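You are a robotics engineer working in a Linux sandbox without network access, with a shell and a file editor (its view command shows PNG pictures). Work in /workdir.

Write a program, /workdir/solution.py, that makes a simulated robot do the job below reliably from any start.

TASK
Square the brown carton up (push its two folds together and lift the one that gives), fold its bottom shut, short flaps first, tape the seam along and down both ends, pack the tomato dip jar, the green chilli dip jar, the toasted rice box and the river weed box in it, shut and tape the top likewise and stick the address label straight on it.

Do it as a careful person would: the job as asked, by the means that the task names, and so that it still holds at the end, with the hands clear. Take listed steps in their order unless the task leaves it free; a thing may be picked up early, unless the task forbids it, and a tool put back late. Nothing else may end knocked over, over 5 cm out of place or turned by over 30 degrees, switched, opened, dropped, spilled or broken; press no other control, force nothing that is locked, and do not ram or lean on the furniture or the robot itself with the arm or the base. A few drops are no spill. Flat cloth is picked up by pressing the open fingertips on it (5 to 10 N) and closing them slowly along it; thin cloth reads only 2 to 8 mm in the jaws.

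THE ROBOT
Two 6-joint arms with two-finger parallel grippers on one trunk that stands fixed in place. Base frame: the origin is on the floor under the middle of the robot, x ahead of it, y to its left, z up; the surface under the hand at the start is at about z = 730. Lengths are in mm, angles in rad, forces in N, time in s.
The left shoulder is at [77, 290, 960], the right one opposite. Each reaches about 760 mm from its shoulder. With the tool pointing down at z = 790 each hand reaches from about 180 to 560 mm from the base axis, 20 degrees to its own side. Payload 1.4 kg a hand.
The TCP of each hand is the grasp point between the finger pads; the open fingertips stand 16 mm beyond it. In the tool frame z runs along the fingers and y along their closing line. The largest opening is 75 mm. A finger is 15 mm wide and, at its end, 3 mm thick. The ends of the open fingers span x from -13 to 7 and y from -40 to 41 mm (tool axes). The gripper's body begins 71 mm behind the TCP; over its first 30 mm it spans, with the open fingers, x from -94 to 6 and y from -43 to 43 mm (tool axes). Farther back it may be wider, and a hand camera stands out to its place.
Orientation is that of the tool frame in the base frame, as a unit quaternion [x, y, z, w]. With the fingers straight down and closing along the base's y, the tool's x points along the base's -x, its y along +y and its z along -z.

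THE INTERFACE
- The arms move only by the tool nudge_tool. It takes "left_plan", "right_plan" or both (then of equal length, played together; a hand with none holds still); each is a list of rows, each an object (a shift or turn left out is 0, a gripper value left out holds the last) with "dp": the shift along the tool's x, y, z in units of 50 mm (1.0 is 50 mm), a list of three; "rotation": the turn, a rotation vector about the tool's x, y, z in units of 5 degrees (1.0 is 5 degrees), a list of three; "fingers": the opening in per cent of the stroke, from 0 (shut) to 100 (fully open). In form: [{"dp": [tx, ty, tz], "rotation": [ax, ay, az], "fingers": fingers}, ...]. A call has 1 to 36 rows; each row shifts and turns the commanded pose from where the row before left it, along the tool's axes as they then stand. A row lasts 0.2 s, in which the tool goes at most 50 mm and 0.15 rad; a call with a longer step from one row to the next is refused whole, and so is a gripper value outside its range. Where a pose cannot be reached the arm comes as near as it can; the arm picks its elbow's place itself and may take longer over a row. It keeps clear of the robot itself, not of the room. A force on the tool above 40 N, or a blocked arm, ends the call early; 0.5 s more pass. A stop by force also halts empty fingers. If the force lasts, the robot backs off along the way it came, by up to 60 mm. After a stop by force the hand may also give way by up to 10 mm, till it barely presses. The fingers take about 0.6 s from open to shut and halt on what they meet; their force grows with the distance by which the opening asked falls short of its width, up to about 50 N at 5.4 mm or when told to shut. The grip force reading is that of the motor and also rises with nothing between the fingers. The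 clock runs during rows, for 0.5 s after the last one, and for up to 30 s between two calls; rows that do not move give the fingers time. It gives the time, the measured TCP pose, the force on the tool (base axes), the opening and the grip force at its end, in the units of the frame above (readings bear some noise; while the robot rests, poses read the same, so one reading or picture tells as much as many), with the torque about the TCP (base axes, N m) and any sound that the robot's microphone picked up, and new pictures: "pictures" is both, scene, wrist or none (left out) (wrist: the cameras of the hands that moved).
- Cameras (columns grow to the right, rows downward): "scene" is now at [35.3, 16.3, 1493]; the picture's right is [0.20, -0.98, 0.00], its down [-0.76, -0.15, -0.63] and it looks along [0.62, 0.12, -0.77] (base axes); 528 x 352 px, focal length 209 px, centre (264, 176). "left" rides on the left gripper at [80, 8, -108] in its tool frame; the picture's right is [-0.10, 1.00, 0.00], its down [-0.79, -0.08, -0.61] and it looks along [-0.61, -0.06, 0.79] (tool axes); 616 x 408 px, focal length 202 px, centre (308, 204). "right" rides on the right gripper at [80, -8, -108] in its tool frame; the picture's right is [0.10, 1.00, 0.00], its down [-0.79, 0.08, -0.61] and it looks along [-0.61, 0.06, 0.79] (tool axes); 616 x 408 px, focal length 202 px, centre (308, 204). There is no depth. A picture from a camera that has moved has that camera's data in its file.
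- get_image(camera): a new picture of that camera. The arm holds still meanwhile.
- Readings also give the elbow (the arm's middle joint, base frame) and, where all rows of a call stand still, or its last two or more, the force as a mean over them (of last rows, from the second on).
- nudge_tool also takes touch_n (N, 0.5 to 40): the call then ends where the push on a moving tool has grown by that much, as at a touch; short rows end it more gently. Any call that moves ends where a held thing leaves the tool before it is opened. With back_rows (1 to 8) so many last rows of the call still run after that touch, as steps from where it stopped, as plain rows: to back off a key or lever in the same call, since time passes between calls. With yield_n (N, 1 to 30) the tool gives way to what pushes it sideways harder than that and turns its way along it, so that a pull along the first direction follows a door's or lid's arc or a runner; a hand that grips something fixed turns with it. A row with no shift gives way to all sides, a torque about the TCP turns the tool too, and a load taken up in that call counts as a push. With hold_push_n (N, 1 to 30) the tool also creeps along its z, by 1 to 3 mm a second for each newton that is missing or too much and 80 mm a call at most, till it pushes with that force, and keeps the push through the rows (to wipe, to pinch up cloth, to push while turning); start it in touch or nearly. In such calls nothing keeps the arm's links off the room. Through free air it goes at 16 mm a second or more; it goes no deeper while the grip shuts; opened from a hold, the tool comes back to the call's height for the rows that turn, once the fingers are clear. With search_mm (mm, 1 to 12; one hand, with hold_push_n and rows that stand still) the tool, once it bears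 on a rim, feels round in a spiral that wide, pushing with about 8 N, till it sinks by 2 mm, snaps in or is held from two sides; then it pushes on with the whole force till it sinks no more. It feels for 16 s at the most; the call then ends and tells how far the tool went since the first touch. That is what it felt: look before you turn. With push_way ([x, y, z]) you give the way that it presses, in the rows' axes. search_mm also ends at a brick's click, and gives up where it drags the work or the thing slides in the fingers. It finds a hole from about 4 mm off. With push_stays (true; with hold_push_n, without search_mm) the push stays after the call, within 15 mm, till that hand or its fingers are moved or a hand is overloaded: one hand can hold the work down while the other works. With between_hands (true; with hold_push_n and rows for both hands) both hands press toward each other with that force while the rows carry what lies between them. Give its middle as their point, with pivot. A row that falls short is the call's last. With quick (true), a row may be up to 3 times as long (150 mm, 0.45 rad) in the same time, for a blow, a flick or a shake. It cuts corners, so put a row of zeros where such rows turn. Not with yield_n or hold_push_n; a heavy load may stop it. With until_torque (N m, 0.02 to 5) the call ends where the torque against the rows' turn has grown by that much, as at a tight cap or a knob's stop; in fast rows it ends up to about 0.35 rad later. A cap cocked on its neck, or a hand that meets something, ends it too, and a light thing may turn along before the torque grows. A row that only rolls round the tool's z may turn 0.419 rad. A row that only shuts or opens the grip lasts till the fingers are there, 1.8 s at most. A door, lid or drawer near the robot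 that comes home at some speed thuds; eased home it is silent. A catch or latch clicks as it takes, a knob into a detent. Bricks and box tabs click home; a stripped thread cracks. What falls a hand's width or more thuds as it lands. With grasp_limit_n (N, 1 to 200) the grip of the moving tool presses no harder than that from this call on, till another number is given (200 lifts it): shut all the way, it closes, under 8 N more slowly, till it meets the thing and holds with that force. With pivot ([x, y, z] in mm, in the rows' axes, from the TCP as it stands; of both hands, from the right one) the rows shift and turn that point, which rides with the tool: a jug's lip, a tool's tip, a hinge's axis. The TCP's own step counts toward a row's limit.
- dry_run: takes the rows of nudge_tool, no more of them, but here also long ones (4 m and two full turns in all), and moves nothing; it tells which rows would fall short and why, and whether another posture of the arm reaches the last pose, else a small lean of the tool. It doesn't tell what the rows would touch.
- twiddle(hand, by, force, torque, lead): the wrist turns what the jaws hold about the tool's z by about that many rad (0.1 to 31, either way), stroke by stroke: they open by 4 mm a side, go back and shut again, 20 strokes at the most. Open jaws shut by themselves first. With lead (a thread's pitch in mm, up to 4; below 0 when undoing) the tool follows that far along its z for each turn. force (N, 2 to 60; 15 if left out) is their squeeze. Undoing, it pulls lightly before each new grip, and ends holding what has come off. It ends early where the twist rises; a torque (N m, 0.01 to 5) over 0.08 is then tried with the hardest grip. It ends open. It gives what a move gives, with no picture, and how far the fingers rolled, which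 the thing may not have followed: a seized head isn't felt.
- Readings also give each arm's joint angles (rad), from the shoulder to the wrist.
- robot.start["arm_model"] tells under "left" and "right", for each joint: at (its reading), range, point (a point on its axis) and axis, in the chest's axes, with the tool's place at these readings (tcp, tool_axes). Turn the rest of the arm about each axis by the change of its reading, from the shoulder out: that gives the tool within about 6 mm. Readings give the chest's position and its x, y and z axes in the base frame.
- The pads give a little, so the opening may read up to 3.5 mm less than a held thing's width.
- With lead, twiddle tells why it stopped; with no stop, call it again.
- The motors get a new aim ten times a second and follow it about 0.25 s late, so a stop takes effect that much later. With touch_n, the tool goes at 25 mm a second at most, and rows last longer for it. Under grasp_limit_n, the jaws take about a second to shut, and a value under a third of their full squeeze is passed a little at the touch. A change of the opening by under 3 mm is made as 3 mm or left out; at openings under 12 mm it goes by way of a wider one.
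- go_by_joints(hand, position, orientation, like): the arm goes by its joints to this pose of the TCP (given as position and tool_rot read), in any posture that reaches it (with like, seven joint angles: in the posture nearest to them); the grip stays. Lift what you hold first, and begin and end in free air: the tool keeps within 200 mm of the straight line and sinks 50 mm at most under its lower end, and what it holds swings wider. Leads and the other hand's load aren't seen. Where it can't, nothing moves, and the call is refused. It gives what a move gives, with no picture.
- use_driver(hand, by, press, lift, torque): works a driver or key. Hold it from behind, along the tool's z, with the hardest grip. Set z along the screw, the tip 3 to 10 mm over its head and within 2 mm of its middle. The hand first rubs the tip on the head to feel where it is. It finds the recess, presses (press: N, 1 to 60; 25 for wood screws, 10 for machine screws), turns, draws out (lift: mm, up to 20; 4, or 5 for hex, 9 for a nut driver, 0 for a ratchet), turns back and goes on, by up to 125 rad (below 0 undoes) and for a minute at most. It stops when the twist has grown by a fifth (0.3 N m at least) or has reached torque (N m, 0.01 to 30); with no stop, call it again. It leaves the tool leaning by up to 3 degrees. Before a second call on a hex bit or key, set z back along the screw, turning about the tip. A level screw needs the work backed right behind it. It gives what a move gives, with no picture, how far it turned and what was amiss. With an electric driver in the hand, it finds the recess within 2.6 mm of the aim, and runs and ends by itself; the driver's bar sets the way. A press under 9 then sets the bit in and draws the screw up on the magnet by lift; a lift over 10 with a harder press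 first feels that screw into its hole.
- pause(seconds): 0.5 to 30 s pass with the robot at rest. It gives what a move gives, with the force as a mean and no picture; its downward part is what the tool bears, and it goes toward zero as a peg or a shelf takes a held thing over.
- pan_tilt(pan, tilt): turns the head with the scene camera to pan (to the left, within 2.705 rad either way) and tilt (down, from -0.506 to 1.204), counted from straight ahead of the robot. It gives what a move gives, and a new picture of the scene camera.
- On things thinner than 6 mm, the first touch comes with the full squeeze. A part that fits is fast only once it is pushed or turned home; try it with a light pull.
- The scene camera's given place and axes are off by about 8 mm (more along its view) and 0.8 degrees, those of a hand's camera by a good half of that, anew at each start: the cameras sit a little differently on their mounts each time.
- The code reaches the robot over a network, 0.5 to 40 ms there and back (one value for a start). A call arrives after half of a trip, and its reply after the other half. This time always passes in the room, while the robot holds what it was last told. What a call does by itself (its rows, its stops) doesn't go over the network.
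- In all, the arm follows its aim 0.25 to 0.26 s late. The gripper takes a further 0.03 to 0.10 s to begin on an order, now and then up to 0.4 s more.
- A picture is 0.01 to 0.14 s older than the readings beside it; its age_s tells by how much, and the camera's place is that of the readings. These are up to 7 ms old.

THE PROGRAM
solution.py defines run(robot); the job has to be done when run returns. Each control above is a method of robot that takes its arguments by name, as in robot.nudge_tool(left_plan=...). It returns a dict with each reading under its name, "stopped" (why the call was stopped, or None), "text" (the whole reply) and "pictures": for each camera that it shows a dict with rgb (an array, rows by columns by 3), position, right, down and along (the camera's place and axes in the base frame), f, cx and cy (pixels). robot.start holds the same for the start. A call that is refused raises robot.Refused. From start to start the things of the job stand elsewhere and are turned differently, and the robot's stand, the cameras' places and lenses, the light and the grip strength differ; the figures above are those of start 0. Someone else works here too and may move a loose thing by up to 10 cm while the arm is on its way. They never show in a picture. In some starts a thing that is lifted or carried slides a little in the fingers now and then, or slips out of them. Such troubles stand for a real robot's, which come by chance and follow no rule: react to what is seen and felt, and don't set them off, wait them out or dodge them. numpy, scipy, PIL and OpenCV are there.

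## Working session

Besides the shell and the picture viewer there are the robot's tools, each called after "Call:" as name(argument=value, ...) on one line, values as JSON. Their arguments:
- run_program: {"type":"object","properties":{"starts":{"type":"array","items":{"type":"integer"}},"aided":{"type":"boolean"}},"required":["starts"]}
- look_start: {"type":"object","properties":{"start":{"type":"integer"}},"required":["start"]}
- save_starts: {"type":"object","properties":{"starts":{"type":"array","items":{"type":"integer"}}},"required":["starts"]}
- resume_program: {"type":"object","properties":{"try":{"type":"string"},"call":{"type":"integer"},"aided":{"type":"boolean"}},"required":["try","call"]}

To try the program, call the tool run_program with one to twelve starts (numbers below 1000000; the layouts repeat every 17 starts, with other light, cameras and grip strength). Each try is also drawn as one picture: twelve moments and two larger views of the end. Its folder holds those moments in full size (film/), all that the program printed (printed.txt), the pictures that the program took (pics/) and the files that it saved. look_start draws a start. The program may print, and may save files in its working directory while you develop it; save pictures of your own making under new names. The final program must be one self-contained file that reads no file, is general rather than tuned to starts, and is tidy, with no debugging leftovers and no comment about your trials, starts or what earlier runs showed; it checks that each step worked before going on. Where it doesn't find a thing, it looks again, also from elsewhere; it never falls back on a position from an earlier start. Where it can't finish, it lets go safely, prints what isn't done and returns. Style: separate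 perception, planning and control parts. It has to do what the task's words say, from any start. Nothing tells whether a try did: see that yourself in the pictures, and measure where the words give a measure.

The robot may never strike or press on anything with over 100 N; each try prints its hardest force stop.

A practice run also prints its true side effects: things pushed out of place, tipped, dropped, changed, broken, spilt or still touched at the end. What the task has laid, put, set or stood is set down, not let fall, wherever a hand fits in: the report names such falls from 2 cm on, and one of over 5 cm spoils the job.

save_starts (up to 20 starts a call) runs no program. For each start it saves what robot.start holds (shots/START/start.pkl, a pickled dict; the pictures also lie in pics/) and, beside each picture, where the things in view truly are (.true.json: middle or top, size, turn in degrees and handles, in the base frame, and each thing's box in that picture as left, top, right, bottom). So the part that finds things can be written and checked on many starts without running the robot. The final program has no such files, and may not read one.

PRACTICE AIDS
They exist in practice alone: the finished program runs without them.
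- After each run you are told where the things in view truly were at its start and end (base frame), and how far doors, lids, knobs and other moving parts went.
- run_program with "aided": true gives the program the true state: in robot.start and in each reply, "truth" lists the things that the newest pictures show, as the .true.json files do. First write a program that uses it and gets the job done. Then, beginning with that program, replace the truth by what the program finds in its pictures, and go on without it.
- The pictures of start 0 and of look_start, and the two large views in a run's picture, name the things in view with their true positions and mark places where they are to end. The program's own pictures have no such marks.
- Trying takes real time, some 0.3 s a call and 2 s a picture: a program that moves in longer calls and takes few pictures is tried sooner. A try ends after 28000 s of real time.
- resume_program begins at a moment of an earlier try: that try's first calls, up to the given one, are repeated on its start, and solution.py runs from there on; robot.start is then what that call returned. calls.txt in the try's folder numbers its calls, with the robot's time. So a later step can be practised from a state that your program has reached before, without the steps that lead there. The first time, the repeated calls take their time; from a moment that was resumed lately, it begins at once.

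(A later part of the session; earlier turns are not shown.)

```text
truly, parts that move: brown carton left bottom flap turns from 90 (shut) to 0 (open) degrees: 0 at the start, 0 to 105.1 on the way, 89.7 at the end; brown carton front bottom flap turns from 90 (shut) to 0 (open) degrees: 0 at the start, -2.3 to 90.3 on the way, 90 at the end; brown carton back bottom flap turns from 90 (shut) to 0 (open) degrees: 0 at the start, -27 to 90.3 on the way, 90 at the end; brown carton left wall turns from 90 (shut) to 0 (open) degrees: 2 at the start, 2 to 135 on the way, 88.6 at the end; brown carton back wall turns from 90 (shut) to 0 (open) degrees: 178 at the start, 45 to 178 on the way, 91.4 at the end; brown carton left top flap turns from 90 (shut) to 0 (open) degrees: 0 at the start, -0.4 to 100.7 on the way, 89.8 at the end; brown carton front top flap turns from 90 (shut) to 0 (open) degrees: 0 at the start, -8.5 to 90.3 on the way, 90.2 at the end; brown carton back top flap turns from 90 (shut) to 0 (open) degrees: 0 at the start, -6.1 to 90.3 on the way, 89.9 at the end
[1145] undone []
calls 1145

start 45: the program ran to its end; ended at 368 s after 281 calls; force stops 1, the hardest at 40 N; side effects: none; picture: runs/123_start45/film.png
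truly, at the start (base frame, mm): brown carton middle [400.0, -66.0, 732.0], turned -88.0 degrees; tomato dip jar middle [496.0, 73.0, 763.0], turned 179.0 degrees; brown carton inside top [358.0, -68.0, 808.0], turned -88.0 degrees; green chilli dip jar middle [398.0, 101.0, 763.0], turned 28.0 degrees; toasted rice box middle [643.0, -155.0, 750.0], turned -161.0 degrees; river weed box middle [568.0, 162.0, 747.0], turned 66.0 degrees; address label middle [669.0, 131.0, 805.0], turned -85.0 degrees; brown carton front bottom flap middle [314.0, -69.0, 732.0], turned to 0.0 degrees (shut 90.0, open 0.0); brown carton left bottom flap middle [316.0, -39.0, 738.0], turned to 0.0 degrees (shut 90.0, open 0.0); brown carton back bottom flap middle [319.0, -219.0, 741.0], turned to 0.0 degrees (shut 90.0, open 0.0); brown carton left wall middle [399.0, -36.0, 738.0], turned to 2.0 degrees (shut 90.0, open 0.0); brown carton back wall middle [405.0, -216.0, 741.0], turned to 178.0 degrees (shut 90.0, open 0.0); black die middle [466.0, 440.0, 742.0], turned -90.0 degrees; brown carton left top flap middle [481.0, -33.0, 738.0], turned to 0.0 degrees (shut 90.0, open 0.0); brass die middle [466.0, 360.0, 742.0], turned -90.0 degrees; brown carton front top flap middle [486.0, -63.0, 732.0], turned to 0.0 degrees (shut 90.0, open 0.0)
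truly, at the end (base frame, mm): tomato dip jar middle [351.0, 165.0, 763.0], turned 179.0 degrees; green chilli dip jar middle [492.0, -522.0, 763.0], turned -31.0 degrees; toasted rice box middle [359.0, -372.0, 750.0], turned -162.0 degrees; river weed box middle [568.0, 162.0, 747.0], turned 66.0 degrees; address label middle [669.0, 131.0, 805.0], turned -85.0 degrees; black die middle [466.0, 440.0, 742.0], turned -90.0 degrees; brass die middle [466.0, 360.0, 742.0], turned -90.0 degrees; copper die middle [466.0, 280.0, 742.0], turned -90.0 degrees; brown carton left bottom flap middle [346.0, 91.0, 809.0], turned to 0.0 degrees (shut 90.0, open 0.0); wing nut middle [561.0, 440.0, 740.0], turned -90.0 degrees; wing nut middle [561.0, 365.0, 740.0], turned -90.0 degrees; noodle press base middle [518.0, 630.0, 818.0], turned -90.0 degrees; brown carton left wall middle [428.0, 89.0, 809.0], turned to 89.9 degrees (shut 90.0, open 0.0); hand wheel middle [561.0, 280.0, 737.0], turned -90.0 degrees
truly, parts that move: brown carton front bottom flap turns from 90 (shut) to 0 (open) degrees: 0 at the start, 0 to 0.1 on the way, 0.1 at the end; brown carton left bottom flap turns from 90 (shut) to 0 (open) degrees: 0 at the start, 0 to 0 on the way, 0 at the end; brown carton back bottom flap turns from 90 (shut) to 0 (open) degrees: 0 at the start, 0 to 0 on the way, 0 at the end; brown carton left wall turns from 90 (shut) to 0 (open) degrees: 2 at the start, 2 to 135 on the way, 89.9 at the end; brown carton back wall turns from 90 (shut) to 0 (open) degrees: 178 at the start, 45 to 178 on the way, 90.1 at the end; brown carton left top flap turns from 90 (shut) to 0 (open) degrees: 0 at the start, 0 to 0 on the way, 0 at the end; brown carton front top flap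 turns from 90 (shut) to 0 (open) degrees: 0 at the start, 0 to 0.1 on the way, 0.1 at the end; brown carton back top flap turns from 90 (shut) to 0 (open) degrees: 0 at the start, 0 to 0 on the way, 0 at the end
Trouble with the step 'square the carton up': a move ended early: stopped in row 4 (left hand): the force on the tool passed its limit at 40 N (the readings are from after the stop); the commanded pose is now the measured one
Trouble with the step 'stand it bottom up': no way was found to stand the carton up
Trouble with the step 'stand it bottom up': no way was found to stand the carton up
Trouble with the step 'stand it bottom up': no way was found to stand the carton up
[281] !! up1 Trouble('no way was found to stand the carton up') set_up:2940 upend:2952 approach:2609 plan:2949 wrapped:3611 upend:1681 best_of:1345
calls 281

start 46: the program ran to its end; ended at 1501 s after 1104 calls; force stops 0; side effects: none; picture: runs/123_start46/film.png
truly, at the start (base frame, mm): brown carton middle [420.0, -143.0, 732.0], turned -69.0 degrees; tomato dip jar middle [396.0, 89.0, 763.0], turned 56.0 degrees; brown carton inside top [381.0, -158.0, 808.0], turned -69.0 degrees; green chilli dip jar middle [366.0, 186.0, 763.0], turned -10.0 degrees; toasted rice box middle [593.0, 24.0, 750.0], turned 136.0 degrees; river weed box middle [609.0, 167.0, 747.0], turned -173.0 degrees; address label middle [687.0, 130.0, 805.0], turned -91.0 degrees; brown carton left bottom flap middle [332.0, -144.0, 738.0], turned to 0.0 degrees (shut 90.0, open 0.0); brown carton front bottom flap middle [339.0, -174.0, 732.0], turned to 0.0 degrees (shut 90.0, open 0.0); brown carton left wall middle [410.0, -115.0, 738.0], turned to 2.0 degrees (shut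 90.0, open 0.0); brown carton back bottom flap middle [392.0, -314.0, 741.0], turned to 0.0 degrees (shut 90.0, open 0.0); brown carton back wall middle [473.0, -284.0, 741.0], turned to 178.0 degrees (shut 90.0, open 0.0); brown carton left top flap middle [487.0, -86.0, 738.0], turned to 0.0 degrees (shut 90.0, open 0.0); brown carton front top flap middle [501.0, -113.0, 732.0], turned to 0.0 degrees (shut 90.0, open 0.0); black die middle [466.0, 440.0, 742.0], turned -90.0 degrees; brown carton back top flap middle [554.0, -253.0, 741.0], turned to 0.0 degrees (shut 90.0, open 0.0)
truly, at the end (base frame, mm): brown carton middle [559.0, -85.0, 780.0], turned -48.0 degrees; tomato dip jar middle [482.0, -50.0, 770.0], turned -143.0 degrees; address label middle [524.0, -125.0, 830.0], turned -137.0 degrees; black die middle [466.0, 440.0, 742.0], turned -90.0 degrees; brass die middle [466.0, 360.0, 742.0], turned -90.0 degrees; copper die middle [466.0, 280.0, 742.0], turned -90.0 degrees; wing nut middle [561.0, 440.0, 740.0], turned -90.0 degrees; wing nut middle [561.0, 365.0, 740.0], turned -90.0 degrees; noodle press base middle [518.0, 630.0, 818.0], turned -90.0 degrees; hand wheel middle [561.0, 280.0, 737.0], turned -90.0 degrees
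truly, parts that move: brown carton left bottom flap turns from 90 (shut) to 0 (open) degrees: 0 at the start, 0 to 104.9 on the way, 89.7 at the end; brown carton front bottom flap turns from 90 (shut) to 0 (open) degrees: 0 at the start, -2 to 90.3 on the way, 90 at the end; brown carton left wall turns from 90 (shut) to 0 (open) degrees: 2 at the start, 2 to 135 on the way, 88.5 at the end; brown carton back bottom flap turns from 90 (shut) to 0 (open) degrees: 0 at the start, -28.7 to 90.3 on the way, 90 at the end; brown carton back wall turns from 90 (shut) to 0 (open) degrees: 178 at the start, 45 to 178 on the way, 91.5 at the end; brown carton left top flap turns from 90 (shut) to 0 (open) degrees: 0 at the start, -0.1 to 110.4 on the way, 89.9 at the end; brown carton front top flap turns from 90 (shut) to 0 (open) degrees: 0 at the start, -9.3 to 90.3 on the way, 90.2 at the end; brown carton back top flap turns from 90 (shut) to 0 (open) degrees: 0 at the start, -1 to 90.3 on the way, 89.9 at the end
[1104] undone []
calls 1104

start 48: the program ran to its end; ended at 1535 s after 1142 calls; force stops 0; side effects: none; picture: runs/123_start48/film.png
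truly, at the start (base frame, mm): tomato dip jar middle [422.0, 52.0, 763.0], turned 105.0 degrees; brown carton inside top [573.0, -69.0, 808.0], turned -177.0 degrees; green chilli dip jar middle [386.0, 187.0, 763.0], turned -35.0 degrees; toasted rice box middle [510.0, 74.0, 750.0], turned -90.0 degrees; river weed box middle [500.0, 178.0, 747.0], turned 92.0 degrees; address label middle [660.0, 124.0, 805.0], turned -90.0 degrees; brown carton back top flap middle [431.0, -206.0, 741.0], turned to 0.0 degrees (shut 90.0, open 0.0); brown carton back wall middle [426.0, -120.0, 741.0], turned to 178.0 degrees (shut 90.0, open 0.0); brown carton right bottom flap middle [391.0, -39.0, 734.0], turned to -0.0 degrees (shut 90.0, open 0.0); brown carton back bottom flap middle [421.0, -33.0, 741.0], turned to 0.0 degrees (shut 90.0, open 0.0); copper die middle [466.0, 280.0, 742.0], turned -90.0 degrees; brass die middle [466.0, 360.0, 742.0], turned -90.0 degrees; brown carton front top flap middle [581.0, -197.0, 732.0], turned to 0.0 degrees (shut 90.0, open 0.0); hand wheel middle [561.0, 280.0, 737.0], turned -90.0 degrees; brown carton left top flap middle [611.0, -191.0, 738.0], turned to 0.0 degrees (shut 90.0, open 0.0); brown carton left wall middle [606.0, -109.0, 738.0], turned to 2.0 degrees (shut 90.0, open 0.0)
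truly, at the end (base frame, mm): brown carton middle [549.0, -91.0, 780.0], turned -51.0 degrees; tomato dip jar middle [475.0, -55.0, 770.0], turned -69.0 degrees; address label middle [517.0, -129.0, 830.0], turned -138.0 degrees; black die middle [466.0, 440.0, 742.0], turned -90.0 degrees; brass die middle [466.0, 360.0, 742.0], turned -90.0 degrees; copper die middle [466.0, 280.0, 742.0], turned -90.0 degrees; wing nut middle [561.0, 440.0, 740.0], turned -90.0 degrees; wing nut middle [561.0, 365.0, 740.0], turned -90.0 degrees; noodle press base middle [518.0, 630.0, 818.0], turned -90.0 degrees; hand wheel middle [561.0, 280.0, 737.0], turned -90.0 degrees
truly, parts that move: brown carton back top flap turns from 90 (shut) to 0 (open) degrees: 0 at the start, -0.3 to 90.3 on the way, 89.9 at the end; brown carton back wall turns from 90 (shut) to 0 (open) degrees: 178 at the start, 45 to 178 on the way, 90.7 at the end; brown carton right bottom flap turns from 90 (shut) to 0 (open) degrees: -0 at the start, -0 to 150 on the way, 89.7 at the end; brown carton back bottom flap turns from 90 (shut) to 0 (open) degrees: 0 at the start, -25.1 to 90.3 on the way, 90 at the end; brown carton front top flap turns from 90 (shut) to 0 (open) degrees: 0 at the start, -15.1 to 90.3 on the way, 90.2 at the end; brown carton left top flap turns from 90 (shut) to 0 (open) degrees: 0 at the start, -0.2 to 99.4 on the way, 89.9 at the end; brown carton left wall turns from 90 (shut) to 0 (open) degrees: 2 at the start, 2 to 135 on the way, 89.3 at the end; brown carton front bottom flap turns from 90 (shut) to 0 (open) degrees: 0 at the start, -2.4 to 90.3 on the way, 90 at the end
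Trouble with the step 'square the carton up': the grip missed the tomato dip jar
Trouble with the step 'fold its top': a move ended early: stopped in row 5 (left hand): the arm was blocked; the commanded pose is now the measured one
[1142] undone []
calls 1142

start 50: the program ran to its end; ended at 1673 s after 1227 calls; force stops 1, the hardest at 40 N; side effects: none; picture: runs/123_start50/film.png
truly, at the start (base frame, mm): brown carton middle [408.0, -150.0, 732.0], turned -17.0 degrees; tomato dip jar middle [337.0, 76.0, 763.0], turned -86.0 degrees; brown carton inside top [396.0, -190.0, 808.0], turned -17.0 degrees; green chilli dip jar middle [309.0, 157.0, 763.0], turned -64.0 degrees; toasted rice box middle [473.0, 57.0, 750.0], turned -95.0 degrees; river weed box middle [435.0, 154.0, 747.0], turned -101.0 degrees; address label middle [611.0, 111.0, 805.0], turned -91.0 degrees; black die middle [416.0, 440.0, 742.0], turned -90.0 degrees; brown carton left bottom flap middle [356.0, -220.0, 738.0], turned to 0.0 degrees (shut 90.0, open 0.0); brown carton left wall middle [379.0, -141.0, 738.0], turned to 2.0 degrees (shut 90.0, open 0.0); brass die middle [416.0, 360.0, 742.0], turned -90.0 degrees; brown carton front bottom flap middle [383.0, -232.0, 732.0], turned to 0.0 degrees (shut 90.0, open 0.0); brown carton left top flap middle [403.0, -62.0, 738.0], turned to 0.0 degrees (shut 90.0, open 0.0); copper die middle [416.0, 280.0, 742.0], turned -90.0 degrees; brown carton front top flap middle [433.0, -67.0, 732.0], turned to 0.0 degrees (shut 90.0, open 0.0); wing nut middle [511.0, 440.0, 740.0], turned -90.0 degrees
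truly, at the end (base frame, mm): brown carton middle [544.0, -92.0, 780.0], turned -50.0 degrees; tomato dip jar middle [470.0, -58.0, 770.0], turned -77.0 degrees; address label middle [507.0, -122.0, 830.0], turned -140.0 degrees; black die middle [416.0, 440.0, 742.0], turned -90.0 degrees; brass die middle [416.0, 360.0, 742.0], turned -90.0 degrees; copper die middle [416.0, 280.0, 742.0], turned -90.0 degrees; wing nut middle [511.0, 440.0, 740.0], turned -90.0 degrees; wing nut middle [511.0, 365.0, 740.0], turned -90.0 degrees; noodle press base middle [468.0, 630.0, 818.0], turned -90.0 degrees; hand wheel middle [511.0, 280.0, 737.0], turned -90.0 degrees
truly, parts that move: brown carton left bottom flap turns from 90 (shut) to 0 (open) degrees: 0 at the start, 0 to 106.2 on the way, 89.7 at the end; brown carton left wall turns from 90 (shut) to 0 (open) degrees: 2 at the start, 2 to 135 on the way, 88.7 at the end; brown carton front bottom flap turns from 90 (shut) to 0 (open) degrees: 0 at the start, -2.8 to 90.3 on the way, 90 at the end; brown carton left top flap turns from 90 (shut) to 0 (open) degrees: 0 at the start, -0.8 to 96.9 on the way, 89.8 at the end; brown carton front top flap turns from 90 (shut) to 0 (open) degrees: 0 at the start, -8.2 to 90.3 on the way, 90.1 at the end; brown carton back bottom flap turns from 90 (shut) to 0 (open) degrees: 0 at the start, -27.9 to 90.3 on the way, 90 at the end; brown carton back wall turns from 90 (shut) to 0 (open) degrees: 178 at the start, 45 to 178 on the way, 91.3 at the end; brown carton right bottom flap turns from 90 (shut) to 0 (open) degrees: -0 at the start, -0 to 149.8 on the way, 89.7 at the end
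Trouble with the step 'square the carton up': a move ended early: stopped in row 4 (left hand): the force on the tool passed its limit at 40 N (the readings are from after the stop); the commanded pose is now the measured one
Trouble with the step 'fold its bottom': a move ended early: stopped in row 12 (left hand): the arm was blocked; the commanded pose is now the measured one
[1227] undone []
calls 1227

start 58: the program ran to its end; ended at 341 s after 268 calls; force stops 0; side effects: none; picture: runs/123_start58/film.png
truly, at the start (base frame, mm): brown carton middle [448.0, -171.0, 732.0], turned -102.0 degrees; tomato dip jar middle [390.0, 7.0, 763.0], turned -179.0 degrees; brown carton inside top [406.0, -163.0, 808.0], turned -102.0 degrees; green chilli dip jar middle [409.0, 99.0, 763.0], turned 19.0 degrees; toasted rice box middle [584.0, -31.0, 750.0], turned -93.0 degrees; river weed box middle [537.0, 59.0, 747.0], turned 116.0 degrees; address label middle [644.0, 84.0, 805.0], turned -97.0 degrees; brown carton back bottom flap middle [333.0, -301.0, 741.0], turned to 0.0 degrees (shut 90.0, open 0.0); brown carton front bottom flap middle [363.0, -154.0, 732.0], turned to 0.0 degrees (shut 90.0, open 0.0); brown carton left bottom flap middle [373.0, -126.0, 738.0], turned to 0.0 degrees (shut 90.0, open 0.0); black die middle [466.0, 390.0, 742.0], turned -90.0 degrees; brown carton back wall middle [418.0, -318.0, 741.0], turned to 178.0 degrees (shut 90.0, open 0.0); brown carton left wall middle [454.0, -142.0, 738.0], turned to 2.0 degrees (shut 90.0, open 0.0); brass die middle [466.0, 310.0, 742.0], turned -90.0 degrees; brown carton back top flap middle [502.0, -336.0, 741.0], turned to 0.0 degrees (shut 90.0, open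 0.0); brown carton front top flap middle [532.0, -189.0, 732.0], turned to 0.0 degrees (shut 90.0, open 0.0)
truly, at the end (base frame, mm): brown carton middle [425.0, -180.0, 854.0], turned -50.0 degrees; tomato dip jar middle [340.0, 71.0, 763.0], turned -179.0 degrees; brown carton inside top [484.0, -131.0, 896.0], turned -50.0 degrees; green chilli dip jar middle [409.0, 99.0, 763.0], turned 19.0 degrees; toasted rice box middle [507.0, 130.0, 750.0], turned -94.0 degrees; river weed box middle [422.0, 32.0, 747.0], turned 114.0 degrees; address label middle [644.0, 84.0, 805.0], turned -97.0 degrees; brown carton right bottom flap middle [554.0, -215.0, 936.0], turned to 0.1 degrees (shut 90.0, open 0.0); brown carton front bottom flap middle [425.0, -180.0, 940.0], turned to -0.4 degrees (shut 90.0, open 0.0); brown carton back bottom flap middle [548.0, -85.0, 940.0], turned to -2.5 degrees (shut 90.0, open 0.0); brown carton right wall middle [554.0, -215.0, 854.0], turned to 87.5 degrees (shut 90.0, open 0.0); brown carton left bottom flap middle [435.0, -75.0, 922.0], turned to 51.5 degrees (shut 90.0, open 0.0); brown carton back wall middle [547.0, -86.0, 854.0], turned to 92.5 degrees (shut 90.0, open 0.0); brown carton right top flap middle [554.0, -215.0, 772.0], turned to 0.0 degrees (shut 90.0, open 0.0); brown carton left wall middle [417.0, -51.0, 854.0], turned to 87.5 degrees (shut 90.0, open 0.0); brown carton front top flap middle [425.0, -179.0, 768.0], turned to 1.4 degrees (shut 90.0, open 0.0)
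truly, parts that move: brown carton back bottom flap turns from 90 (shut) to 0 (open) degrees: 0 at the start, -23.3 to 3.6 on the way, -2.5 at the end; brown carton front bottom flap turns from 90 (shut) to 0 (open) degrees: 0 at the start, -2 to 0.1 on the way, -0.4 at the end; brown carton left bottom flap turns from 90 (shut) to 0 (open) degrees: 0 at the start, 0 to 101.5 on the way, 51.5 at the end; brown carton back wall turns from 90 (shut) to 0 (open) degrees: 178 at the start, 45 to 178 on the way, 92.5 at the end; brown carton left wall turns from 90 (shut) to 0 (open) degrees: 2 at the start, 2 to 135 on the way, 87.5 at the end; brown carton back top flap turns from 90 (shut) to 0 (open) degrees: 0 at the start, -0.8 to 0.2 on the way, 0.2 at the end; brown carton front top flap turns from 90 (shut) to 0 (open) degrees: 0 at the start, -0.4 to 1.5 on the way, 1.4 at the end; brown carton left top flap turns from 90 (shut) to 0 (open) degrees: 0 at the start, 0 to 0 on the way, 0 at the end
Trouble with the step 'fold its bottom': the right hand cannot reach a place
Trouble with the step 'fold its bottom': the right hand cannot reach a place
Trouble in getting clear: the right hand cannot reach a place
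Trouble in getting clear: the right hand cannot reach a place
Trouble in getting clear: the right hand cannot reach a place
Trouble with the step 'fold its bottom': the right hand cannot reach a place
[268] !! fold1 Trouble('the right hand cannot reach a place') fold_flaps:3034 fold_short_flaps:3041 crease_flap:3063 approach:2621 move_all:2544 move:2284 <genexpr>:2284 rows_needed:2314 joints_along:2308
calls 268
```

```bash
cd /workdir; echo "--- 58"; grep -n "!!" runs/123_start58/log.txt | cut -c1-250; tail -32 runs/123_start58/log.txt | cut -c1-250; sed -n 1,60p src/36_closing.py
```

```text
--- 58
197:[237] !! fold1 Trouble('the right hand cannot reach a place') fold_flaps:3034 fold_short_flaps:3041 crease_flap:3063 approach:2621 move_all:2544 move:2284 <genexpr>:2284 rows_needed:2314 joints_along:2308
207:[249] !! fold1 Trouble('the right hand cannot reach a place') fold_flaps:3034 fold_short_flaps:3041 crease_flap:3063 approach:2621 move_all:2544 move:2284 <genexpr>:2284 rows_needed:2314 joints_along:2308
211:[255] !! fold1 Trouble('the right hand cannot reach a place') fold_flaps:3034 fold_short_flaps:3041 crease_flap:3063 approach:2621 move_all:2544 move:2284 <genexpr>:2284 rows_needed:2314 joints_along:2308
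222:[268] !! fold1 Trouble('the right hand cannot reach a place') fold_flaps:3034 fold_short_flaps:3041 crease_flap:3063 approach:2621 move_all:2544 move:2284 <genexpr>:2284 rows_needed:2314 joints_along:2308
[230]      R [ 465. -114.  886.] lag[ 3.  1. 10.] p[-0. -0. -6.] F[1. 1. 3.] w0.0
[231]      R [458. -98. 975.] lag[-2.  1.  3.] w0.0
[233] find ['right'] carton [ 483. -131.  854.] yaw -50 Y[  -1.    0. -100.] sh 88 Bb=-3 Lb=53 | moved [-5. -2.  1.] | TRUE carton [ 484. -130.  854.] yaw -50 Y[  -0.    0. -100.] sh 88 Lb=52
[233] plan crease 0.1s <<run_path>.Arm object at 0x7f7fd46f9590> Touch([-0.  75.  -1.8] z[ 30.   5. -95.] x[-62.  77. -15.])
[234]      R [ 581. -216. 1000.] lag[-28.  -1. -14.] w0.0
[237] find ['right'] carton [ 491. -131.  859.] yaw -50 Y[   1.    0. -100.] sh 88 Bb=-4 Lb=52 | moved [8. 0. 5.] | TRUE carton [ 484. -131.  854.] yaw -50 Y[  -0.   -0. -100.] sh 88 Lb=52
[237] !! fold1 Trouble('the right hand cannot reach a place') fold_flaps:3034 fold_short_flaps:3041 crease_flap:3063 approach:2621 move_all:2544 move:2284 <genexpr>:2284 rows_needed:2314 joints_along:2308
[238]      L [235. 433. 985.] lag[-0.  0. -0.] w29.5 R [ 550. -217.  979.] lag[ 1. -0.  4.] w0.0
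[239]      R [ 548. -217.  977.] lag[3. 0. 6.] w0.0
[240]      L [234. 434. 985.] lag[ 0. -0. -0.] w29.5
[241]      R [ 131. -567.  982.] lag[1. 1. 3.] w0.0
[242]      R [ 131. -567.  982.] lag[1. 1. 3.] w0.0
[243]      L [234. 434. 985.] lag[ 0. -0. -0.] w29.5
[245] plan crease 0.1s <<run_path>.Arm object at 0x7f7fd46f9590> Touch([-0.  75.  -1.8] z[ 30.   5. -95.] x[-62.  77. -15.])
[246]      R [ 580. -208.  995.] lag[-30.  -6.  -5.] w0.0 J0.17@2
[249] find ['right'] carton [ 484. -131.  857.] yaw -50 Y[  -2.    0. -100.] sh 87 Bb=-3 Lb=48 | moved [ 5. -2. -2.] | TRUE carton [ 484. -131.  854.] yaw -50 Y[  -0.    0. -100.] sh 88 Lb=52
[249] !! fold1 Trouble('the right hand cannot reach a place') fold_flaps:3034 fold_short_flaps:3041 crease_flap:3063 approach:2621 move_all:2544 move:2284 <genexpr>:2284 rows_needed:2314 joints_along:2308
[251] plan crease 0.1s <<run_path>.Arm object at 0x7f7fd46f9590> Touch([-0.  75.  -1.8] z[ 30.   5. -95.] x[-62.  77. -15.])
[252]      R [ 570. -212.  996.] lag[-19.  -2.  -8.] w0.0 J0.14@2
[255] find ['right'] carton [ 485. -131.  857.] yaw -50 Y[  -2.    0. -100.] sh 87 Bb=-3 Lb=45 | moved [ 6. -1. -0.] | TRUE carton [ 484. -131.  854.] yaw -50 Y[  -0.    0. -100.] sh 88 Lb=52
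[255] !! fold1 Trouble('the right hand cannot reach a place') fold_flaps:3034 fold_short_flaps:3041 crease_flap:3063 approach:2621 move_all:2544 move:2284 <genexpr>:2284 rows_needed:2314 joints_along:2308
[256]      L [234. 434. 985.] lag[ 1. -1.  0.] w29.5 R [ 548. -214.  987.] lag[ 1. -1. -3.] w0.0
[257]      R [ 545. -214.  985.] lag[ 4. -1. -1.] w0.0 J0.11@2
[258]      L [234. 434. 985.] lag[ 1. -1.  0.] w29.5
[259]      R [ 130. -565.  981.] lag[ 1. -0.  4.] w0.0
[260]      L [235. 433. 985.] lag[ 0. -1.  0.] w29.5
[261]      R [ 130. -565.  981.] lag[ 2. -0.  4.] w0.0
[262]      L [235. 433. 985.] lag[ 0. -1.  0.] w29.5
[264] plan crease 0.1s <<run_path>.Arm object at 0x7f7fd46f9590> Touch([-0.  75.  -1.8] z[ 30.   5. -95.] x[-62.  77. -15.])
[265]      R [ 571. -214.  996.] lag[-20.   0.  -7.] w0.0 J0.22@2
[268] find ['right'] carton [ 484. -130.  857.] yaw -50 Y[  -1.    0. -100.] sh 87 Bb=-3 Lb=45 | moved [ 5. -0.  1.] | TRUE carton [ 484. -131.  854.] yaw -50 Y[  -0.    0. -100.] sh 88 Lb=52
[268] !! fold1 Trouble('the right hand cannot reach a place') fold_flaps:3034 fold_short_flaps:3041 crease_flap:3063 approach:2621 move_all:2544 move:2284 <genexpr>:2284 rows_needed:2314 joints_along:2308


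class Fold:
    """Shut fingertips on the face of a short flap, at some place along its hinge."""
    TIP = FINGER[:4].mean(0)

    def __init__(self, wall, end, along, R):
        self.wall, self.end, self.along, self.R = wall, end, along, R

    def pose(self, carton, angle, gap=0):
        """The tool's pose with the flap at an angle."""
        flap = carton.flap(self.wall, self.end, angle)
        depth = (apply(np.swapaxes(self.R, -1, -2), flap.R[:, 2]) @ (FINGER[:4] - self.TIP).T).max(-1)
        place = np.broadcast_arrays(self.along, np.interp(angle, (90, 135), (55, 64)), -Carton.CARD / 2 - depth - gap)
        return tip_pose(flap(np.stack(place, -1)), self.R, self.TIP)


class ClosingPlanner(Planner):
    """Plans the folding and the taping of the carton's upper end."""
    RIGHTED, CREASED, HELD_DOWN, OVERBENT, TUCKED, TURNED = 20.0, 92.0, 97.0, 146.0, 48.0, 69.0

    def leftward(self, wall, end):
        """The sign of the way to the left along a long flap."""
        carton = self.world["carton"]
        return -np.sign(carton.flap(wall, end).R[:, 0] @ carton.pose.R[:, 0])

    def flap_aims(self, arm, wall, end, alongs):
        """Places along a flap, which count away from the robot or to the right, with tool turns and their costs."""
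        carton = self.world["carton"]
        along, pitch, swing, roll = grid(alongs, range(-6, 61, 6), range(-36, 37, 6), range(-120, 121, 15))
        flap, away = carton.flap(wall, end, 0), carton.flap(Carton.long_walls(end)[0], end, 0).R[:, 2]
        R = down(heading(flap.p - arm.model.chain.base), pitch) @ rx(swing) @ rz(roll)
        cost = 0.5 * (1 + R[:, 2, 2]) + np.abs(roll) / 900 + np.abs(along - alongs[0]) / 100
        return np.sign(flap.R[:, 0] @ (away + carton.pose.R[:, 0])) * along, R, cost

    def bent_demand(self, arm, wall, end, angle, poses):
        """A hand's fingers may touch a flap at an angle, and nothing else. Short flaps give way under a long one."""
        covered = {(short, end): 135 for short in ("left", "right") if wall in Carton.long_walls(end)}
        carton = self.world["carton"].folded({(wall, end): angle, **covered})
        panels = {key: panel.placed(carton.pose) for key, panel in carton.panels().items()}
        other = self.other(arm)
        space = self.space(arm, 0, skip=[carton.name], other=other.balls() if other.busy else None)
        space.near = [panels.pop((wall, end))]
        space.solids += panels.values()
        return Demand(space, [poses], 10, 0.2)

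    def crease(self, wall, end):
        """A hand, and the flat end of its fingertips across the edge of a flap, which they take down by weight alone."""
        carton, options = self.world["carton"], []
        inward = carton.flap(wall, end, 0).R[:, 2]
        long = ((self.right, (30, 50, 70, 85)), (self.left, (0, -30, -50, -70)))
        for arm, alongs in long if wall in Carton.long_walls(end) else ((self.right, (0,)),):
            along, R, cost = self.flap_aims(arm, wall, end, alongs)
            cost += 4 * (R[:, :, 1] @ inward) ** 2 + 6 * R[:, 2, 0] ** 2
            touch = Touch(np.column_stack([along, 0 * along + Carton.FLAP, 0 * along - Carton.CARD / 2]), R, Fold.TIP)
            demands = [self.bent_demand(arm, wall, end, angle, touch.pose(carton.flap(wall, end, angle)))
                       for angle in np.linspace(carton.flaps[wall, end], self.CREASED, 4)]
            options += [(score, arm, Touch(touch.point[row], R[row], touch.tip)) for row, score in ranked(demands, cost)]
        return best_of(options, f"crease the {wall} flap")
```

```bash
cd /workdir && echo "--- 42"; n=$(grep -n "== fold1" runs/123_start42/log.txt | cut -d: -f1); tail -n +$n runs/123_start42/log.txt | cut -c1-220
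```

```text
--- 42
[382] == fold1
[382] plan stroke 0.1s Stroke(Hold(right <[-62. -16.  27.] x[97. -0. 24.] z[ 24.  -0. -97.]> 55) 74.0)
[382] plan gun_turn 0.2s Hold(right <[-48. -16.  27.] x[-87.   0. -50.] z[ 50.   0. -87.]> 55) <[ 563. -482.  730.] x[77. 64.  0.] z[  0.   0. 100.]>
[383]      L [239. 432. 986.] lag[-4.  0. -1.] w0.0
[385]      R [ 482. -472.  807.] lag[ 1.  0. -3.] w54.6
[387] find ['right'] tape g [ 558. -460.  730.] yaw -4 | moved [-2. -1. -0.] | TRUE [([559.0, -460.0, 759.0], -3.0, 0)]
[388]      R [ 483. -473.  806.] lag[-1.  1. -2.] w54.6
[389]      R [ 482. -471.  804.] lag[ 0. -1.  0.] w54.6
[390]      R [ 504. -472.  761.] lag[ 3. -1. -0.] w54.6
[391]      R [ 506. -474.  761.] lag[ 1.  0. -0.] w54.6
[392]      R [ 517. -474.  742.] lag[-1.  1.  2.] w54.6
[393]      R [ 519. -474.  742.] lag[-2.  1.  1.] w21.8
[394]      R [ 520. -474.  766.] lag[-1. -0.  6.] w21.8
[394] low way 1975 0.3s [ 511 -474   56] [ 512 -476   56] [ 516 -483   56] [ 522 -495   56] [ 532 -512   56] [ 538 -524   56]
[395]      R [ 548. -521.  774.] lag[-4.  2. -2.] w21.8
[397]      R [ 546. -520.  775.] lag[-1.  0. -3.] w21.8
[398]      R [ 545. -519.  773.] lag[-1. -0. -1.] w21.8
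[399]      R [ 544. -519.  771.] lag[0. 0. 1.] w21.8
[400]      R [ 544. -520.  742.] lag[ 0.  1. -3.] w21.8
[401]      R [ 545. -519.  743.] lag[-0. -0. -1.] w21.8
[402]      R [ 545. -519.  743.] lag[-1.  0. -1.] w54.8
[403]      R [ 517. -541.  797.] lag[ 1. -1.  6.] w54.8
[404] find ['right'] tape g [ 562. -481.  730.] yaw 41 | moved [-1.  1.  0.] | TRUE [([564.0, -480.0, 759.0], 41.0, 0)]
[405]      R [ 518. -541.  813.] lag[-2. -2. -3.] w54.8
[406] find ['right'] tape g [ 561. -482.  730.] yaw 40 | moved [-1. -0. -0.] | TRUE [([564.0, -480.0, 759.0], 41.0, 0)]
[407]      R [ 513. -539.  805.] lag[ 1. -4.  4.] w54.8
[408]      R [ 515. -542.  809.] lag[-1. -1.  0.] w54.8
[409]      R [ 514. -543.  809.] lag[0. 1. 1.] w54.8
[410]      R [ 523. -538.  769.] lag[-0.  3. -9.] w54.8
[411]      R [ 522. -537.  760.] lag[1. 2. 1.] w54.8
[412]      R [ 525. -533.  740.] lag[1. 1. 2.] w54.8
[413]      R [ 527. -533.  740.] lag[0. 1. 2.] w21.8
[414]      R [ 525. -532.  759.] lag[ 1. -1. 10.] w21.8
[414] low way 97 0.5s [ 511 -523   75] [ 474 -487  135] [ 505 -454  201] [ 572 -423  268] [ 596 -362  303] [ 612 -322  326]
[415]    STOP stopped in row 5 (right hand): the held thing left the tool; the commanded pose is now the measured one
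[415]      R [ 522. -507.  836.] lag[0. 0. 0.] w0.0
[415] !! tape1 Trouble('a move ended early: stopped in row 5 (right hand): the held thing left the tool; the commanded pose is now the measured one') tape:3212 go:2564 move:2541 move:2291 play:3543 play:2355
[416]      L [237. 432. 985.] lag[-0.  1.  0.] w0.0 R [ 535. -499.  862.] lag[-14.  -7. -27.] w0.0
[417]      R [ 534. -501.  862.] lag[-13.  -6. -27.] w24.0
[418]      R [ 523. -504.  838.] lag[-1. -3. -2.] w24.0
[419]      L [237. 432. 985.] lag[-0.  0.  0.] w0.0
[420]      R [ 134. -567.  985.] lag[-3.  1.  0.] w24.0
[422]      R [ 133. -566.  985.] lag[-2.  1.  0.] w24.0
[423]      L [237. 432. 985.] lag[-0.  0.  0.] w0.0
[426] find [] tape g [ 558. -481.  730.] yaw 42 | moved [-1.  0. -0.] | TRUE []
[427] plan pinch 0.2s Touch([108.5 -20.    0. ] z[ 24.  79. -57.] x[-62. -32. -71.]) Touch([-108.5  -20.    -0. ] z[-11. -80. -59.] x[-46. -48.  75.])
[428]      R [ 564. -255.  877.] lag[ 0.  2. -0.] w0.0
[429]      L [391. -27. 870.] lag[ 0. -1. -1.] w0.0
[432] find ['right', 'left'] carton [ 474. -145.  855.] yaw -54 Y[   0.   -0. -100.] sh 90 Fb=49 Rb=80 Bb=46 Bt=-4 Lb=81 | moved [-0. -2.  1.] | TRUE carton [ 473. -145.  854.] yaw -54 Y[  -0.   -0. -100.] sh 89 Fb=50 Rb
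[433]      L [391. -27. 870.] lag[ 1. -2. -2.] w0.0 R [ 563. -256.  877.] lag[0. 0. 1.] w0.0
[434]      L [393. -30. 868.] lag[-1.  1.  1.] w0.0
[435]      L [393. -30. 868.] lag[-1.  0.  0.] w0.0
[436]      L [393. -30. 868.] lag[-1.  1.  0.] w0.0
[437]      L [409. -53. 870.] lag[ 1. -1. -1.] w0.0 R [ 546. -232.  876.] lag[-1.  0.  3.] w0.0
[438]      L [411. -55. 871.] lag[-1.  1. -3.] p[ 1. -2.  0.] F[-1.  3.  0.] w0.0 R [ 544. -229.  876.] lag[ 1. -3.  2.] p[-1.  2. -0.] F[ 6. -3. -1.] w0.0
[439]      L [410. -55. 871.] lag[-0.  1. -2.] p[ 3. -4.  0.] F[-1.  4.  0.] w0.0 R [ 544. -230.  876.] lag[ 1. -2.  2.] p[-3.  4. -0.] F[ 6. -5. -1.] w0.0
[440]      L [412. -51. 871.] lag[ 1.  3. -2.] p[ 3. -4.  0.] F[-4.  4.  0.] w0.0 R [ 551. -222.  877.] lag[ 2. -0.  1.] p[-3.  4. -0.] F[-1. -2. -0.] w0.0
[441]      L [415. -48. 870.] lag[ 1.  5. -3.] p[ 3. -4. -0.] F[-2.  3.  2.] w0.0 R [ 562. -212.  879.] lag[-1. -1. -2.] p[-3.  4.  0.] F[ 7. -6.  0.] w0.0
[442]      L [415. -46. 871.] lag[ 1.  4. -3.] p[ 2. -2. -0.] F[-2.  1.  0.] w0.0 R [ 559. -211.  876.] lag[ 2. -1.  1.] p[-2.  2.  0.] F[-2. -0. -1.] w0.0
[443]      L [415. -47. 871.] lag[ 1.  4. -3.] w0.0 R [ 561. -215.  877.] lag[ 0.  2. -1.] w0.0
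[444]      L [394. -19. 865.] lag[-1.  3.  3.] w0.0 R [ 581. -240.  878.] lag[ 2.  0. -1.] w0.0
[445] find [] carton [ 483. -132.  854.] yaw -49 Y[  -1.   -1. -100.] sh 90 Fb=48 Rb=77 Rt=-3 Bb=46 Bt=-4 Lb=78 | moved [-2. -2.  0.] | TRUE carton [ 482. -133.  854.] yaw -49 Y[  -0.    0. -100.] sh 90 Fb=49 Rb=87 Bb=46
[445] plan stroke 0.0s Stroke(Hold(right <[-62. -16.  27.] x[94. -0. 34.] z[ 34.  -0. -94.]> 55) 66.0)
[446]      L [243. 434. 982.] lag[-7. -2.  3.] w0.0
[448]      R [ 509. -546.  808.] lag[-1. -1. -0.] w55.4
[449] find ['right'] tape g [ 554. -483.  730.] yaw 41 | moved [-4. -1.  0.] | TRUE [([558.0, -481.0, 759.0], 41.0, 0)]
[450]      R [ 504. -544.  803.] lag[-1. -3.  5.] w55.4
[451]      R [ 503. -547.  808.] lag[ 1. -0.  0.] w55.4
[452]      R [ 515. -539.  769.] lag[ 1.  3. -8.] w55.4
[453]      R [ 517. -536.  761.] lag[-1. -0. -0.] w55.4
[454]      R [ 522. -532.  744.] lag[-1.  0. -2.] w55.4
[455]      R [ 522. -533.  742.] lag[-1.  1.  0.] w21.8
[456]      R [ 520. -531.  767.] lag[ 2. -2.  5.] w21.8
[456] low way 20 0.1s None
[457]    >> heard: thud
[457]    STOP stopped in row 19 (right hand): the held thing left the tool; the commanded pose is now the measured one
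[457]      R [ 692. -366. 1052.] lag[0. 0. 0.] w0.0
[457] !! tape1 Trouble('a move ended early: stopped in row 19 (right hand): the held thing left the tool; the commanded pose is now the measured one') tape:3212 go:2564 move:2541 move:2291 play:3543 play:2355
[458]      L [237. 431. 985.] lag[-1.  0. -0.] w0.0 R [ 690. -360. 1086.] lag[  1.  -7. -35.] w0.0
[459]      R [ 690. -360. 1088.] lag[  1.  -6. -36.] w24.0
[460]      R [ 693. -366. 1057.] lag[-1. -1. -6.] w24.0
[461]      L [237. 431. 984.] lag[-1.  0.  0.] w0.0
[462]      R [ 135. -567.  989.] lag[-4.  2. -4.] w24.0
[464]      R [ 133. -565.  985.] lag[-1. -1.  0.] w24.0
[465]      L [237. 431. 984.] lag[-1.  0.  0.] w0.0
[468] find [] None | moved None | TRUE []
[469] find [] None | moved None | TRUE []
[470]      R [ 612. -384.  865.] lag[-1.  3.  1.] w24.0
[472] find ['right'] None | moved None | TRUE [([716.0, -384.0, 779.0], 106.0, 90)]
[473]      R [ 504. -352.  878.] lag[-0.  1.  4.] w24.0
[475] find ['right'] None | moved None | TRUE [([716.0, -384.0, 779.0], 106.0, 90)]
[476]      R [ 131. -564.  987.] lag[ 1. -1. -2.] w24.0
[476] plan stroke 0.0s Stroke(Hold(right <[-62. -16.  27.] x[94. -0. 34.] z[ 34.  -0. -94.]> 55) 66.0)
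[476] !! tape1 Trouble('no way was found to reach the tape gun') tape:3208 wrapped:3611 gun_haul:1982 choose:1350 best_of:1345
[477]      L [237. 431. 984.] lag[-0. -0.  0.] w0.0 R [ 130. -563.  987.] lag[ 1. -1. -1.] w24.0
[478]      R [ 130. -563.  987.] lag[ 1. -1. -1.] w24.0
[479]      L [237. 431. 984.] lag[-0. -0.  0.] w0.0
[480]      R [ 131. -565.  988.] lag[ 1. -0. -3.] w24.0
[481]      R [ 130. -565.  988.] lag[ 1. -0. -3.] w24.0
[482]      L [237. 431. 984.] lag[-0. -0.  0.] w0.0
[484] plan stroke 0.0s Stroke(Hold(right <[-62. -16.  27.] x[94. -0. 34.] z[ 34.  -0. -94.]> 55) 66.0)
[484] !! tape1 Trouble('no way was found to reach the tape gun') tape:3208 wrapped:3611 gun_haul:1982 choose:1350 best_of:1345
```

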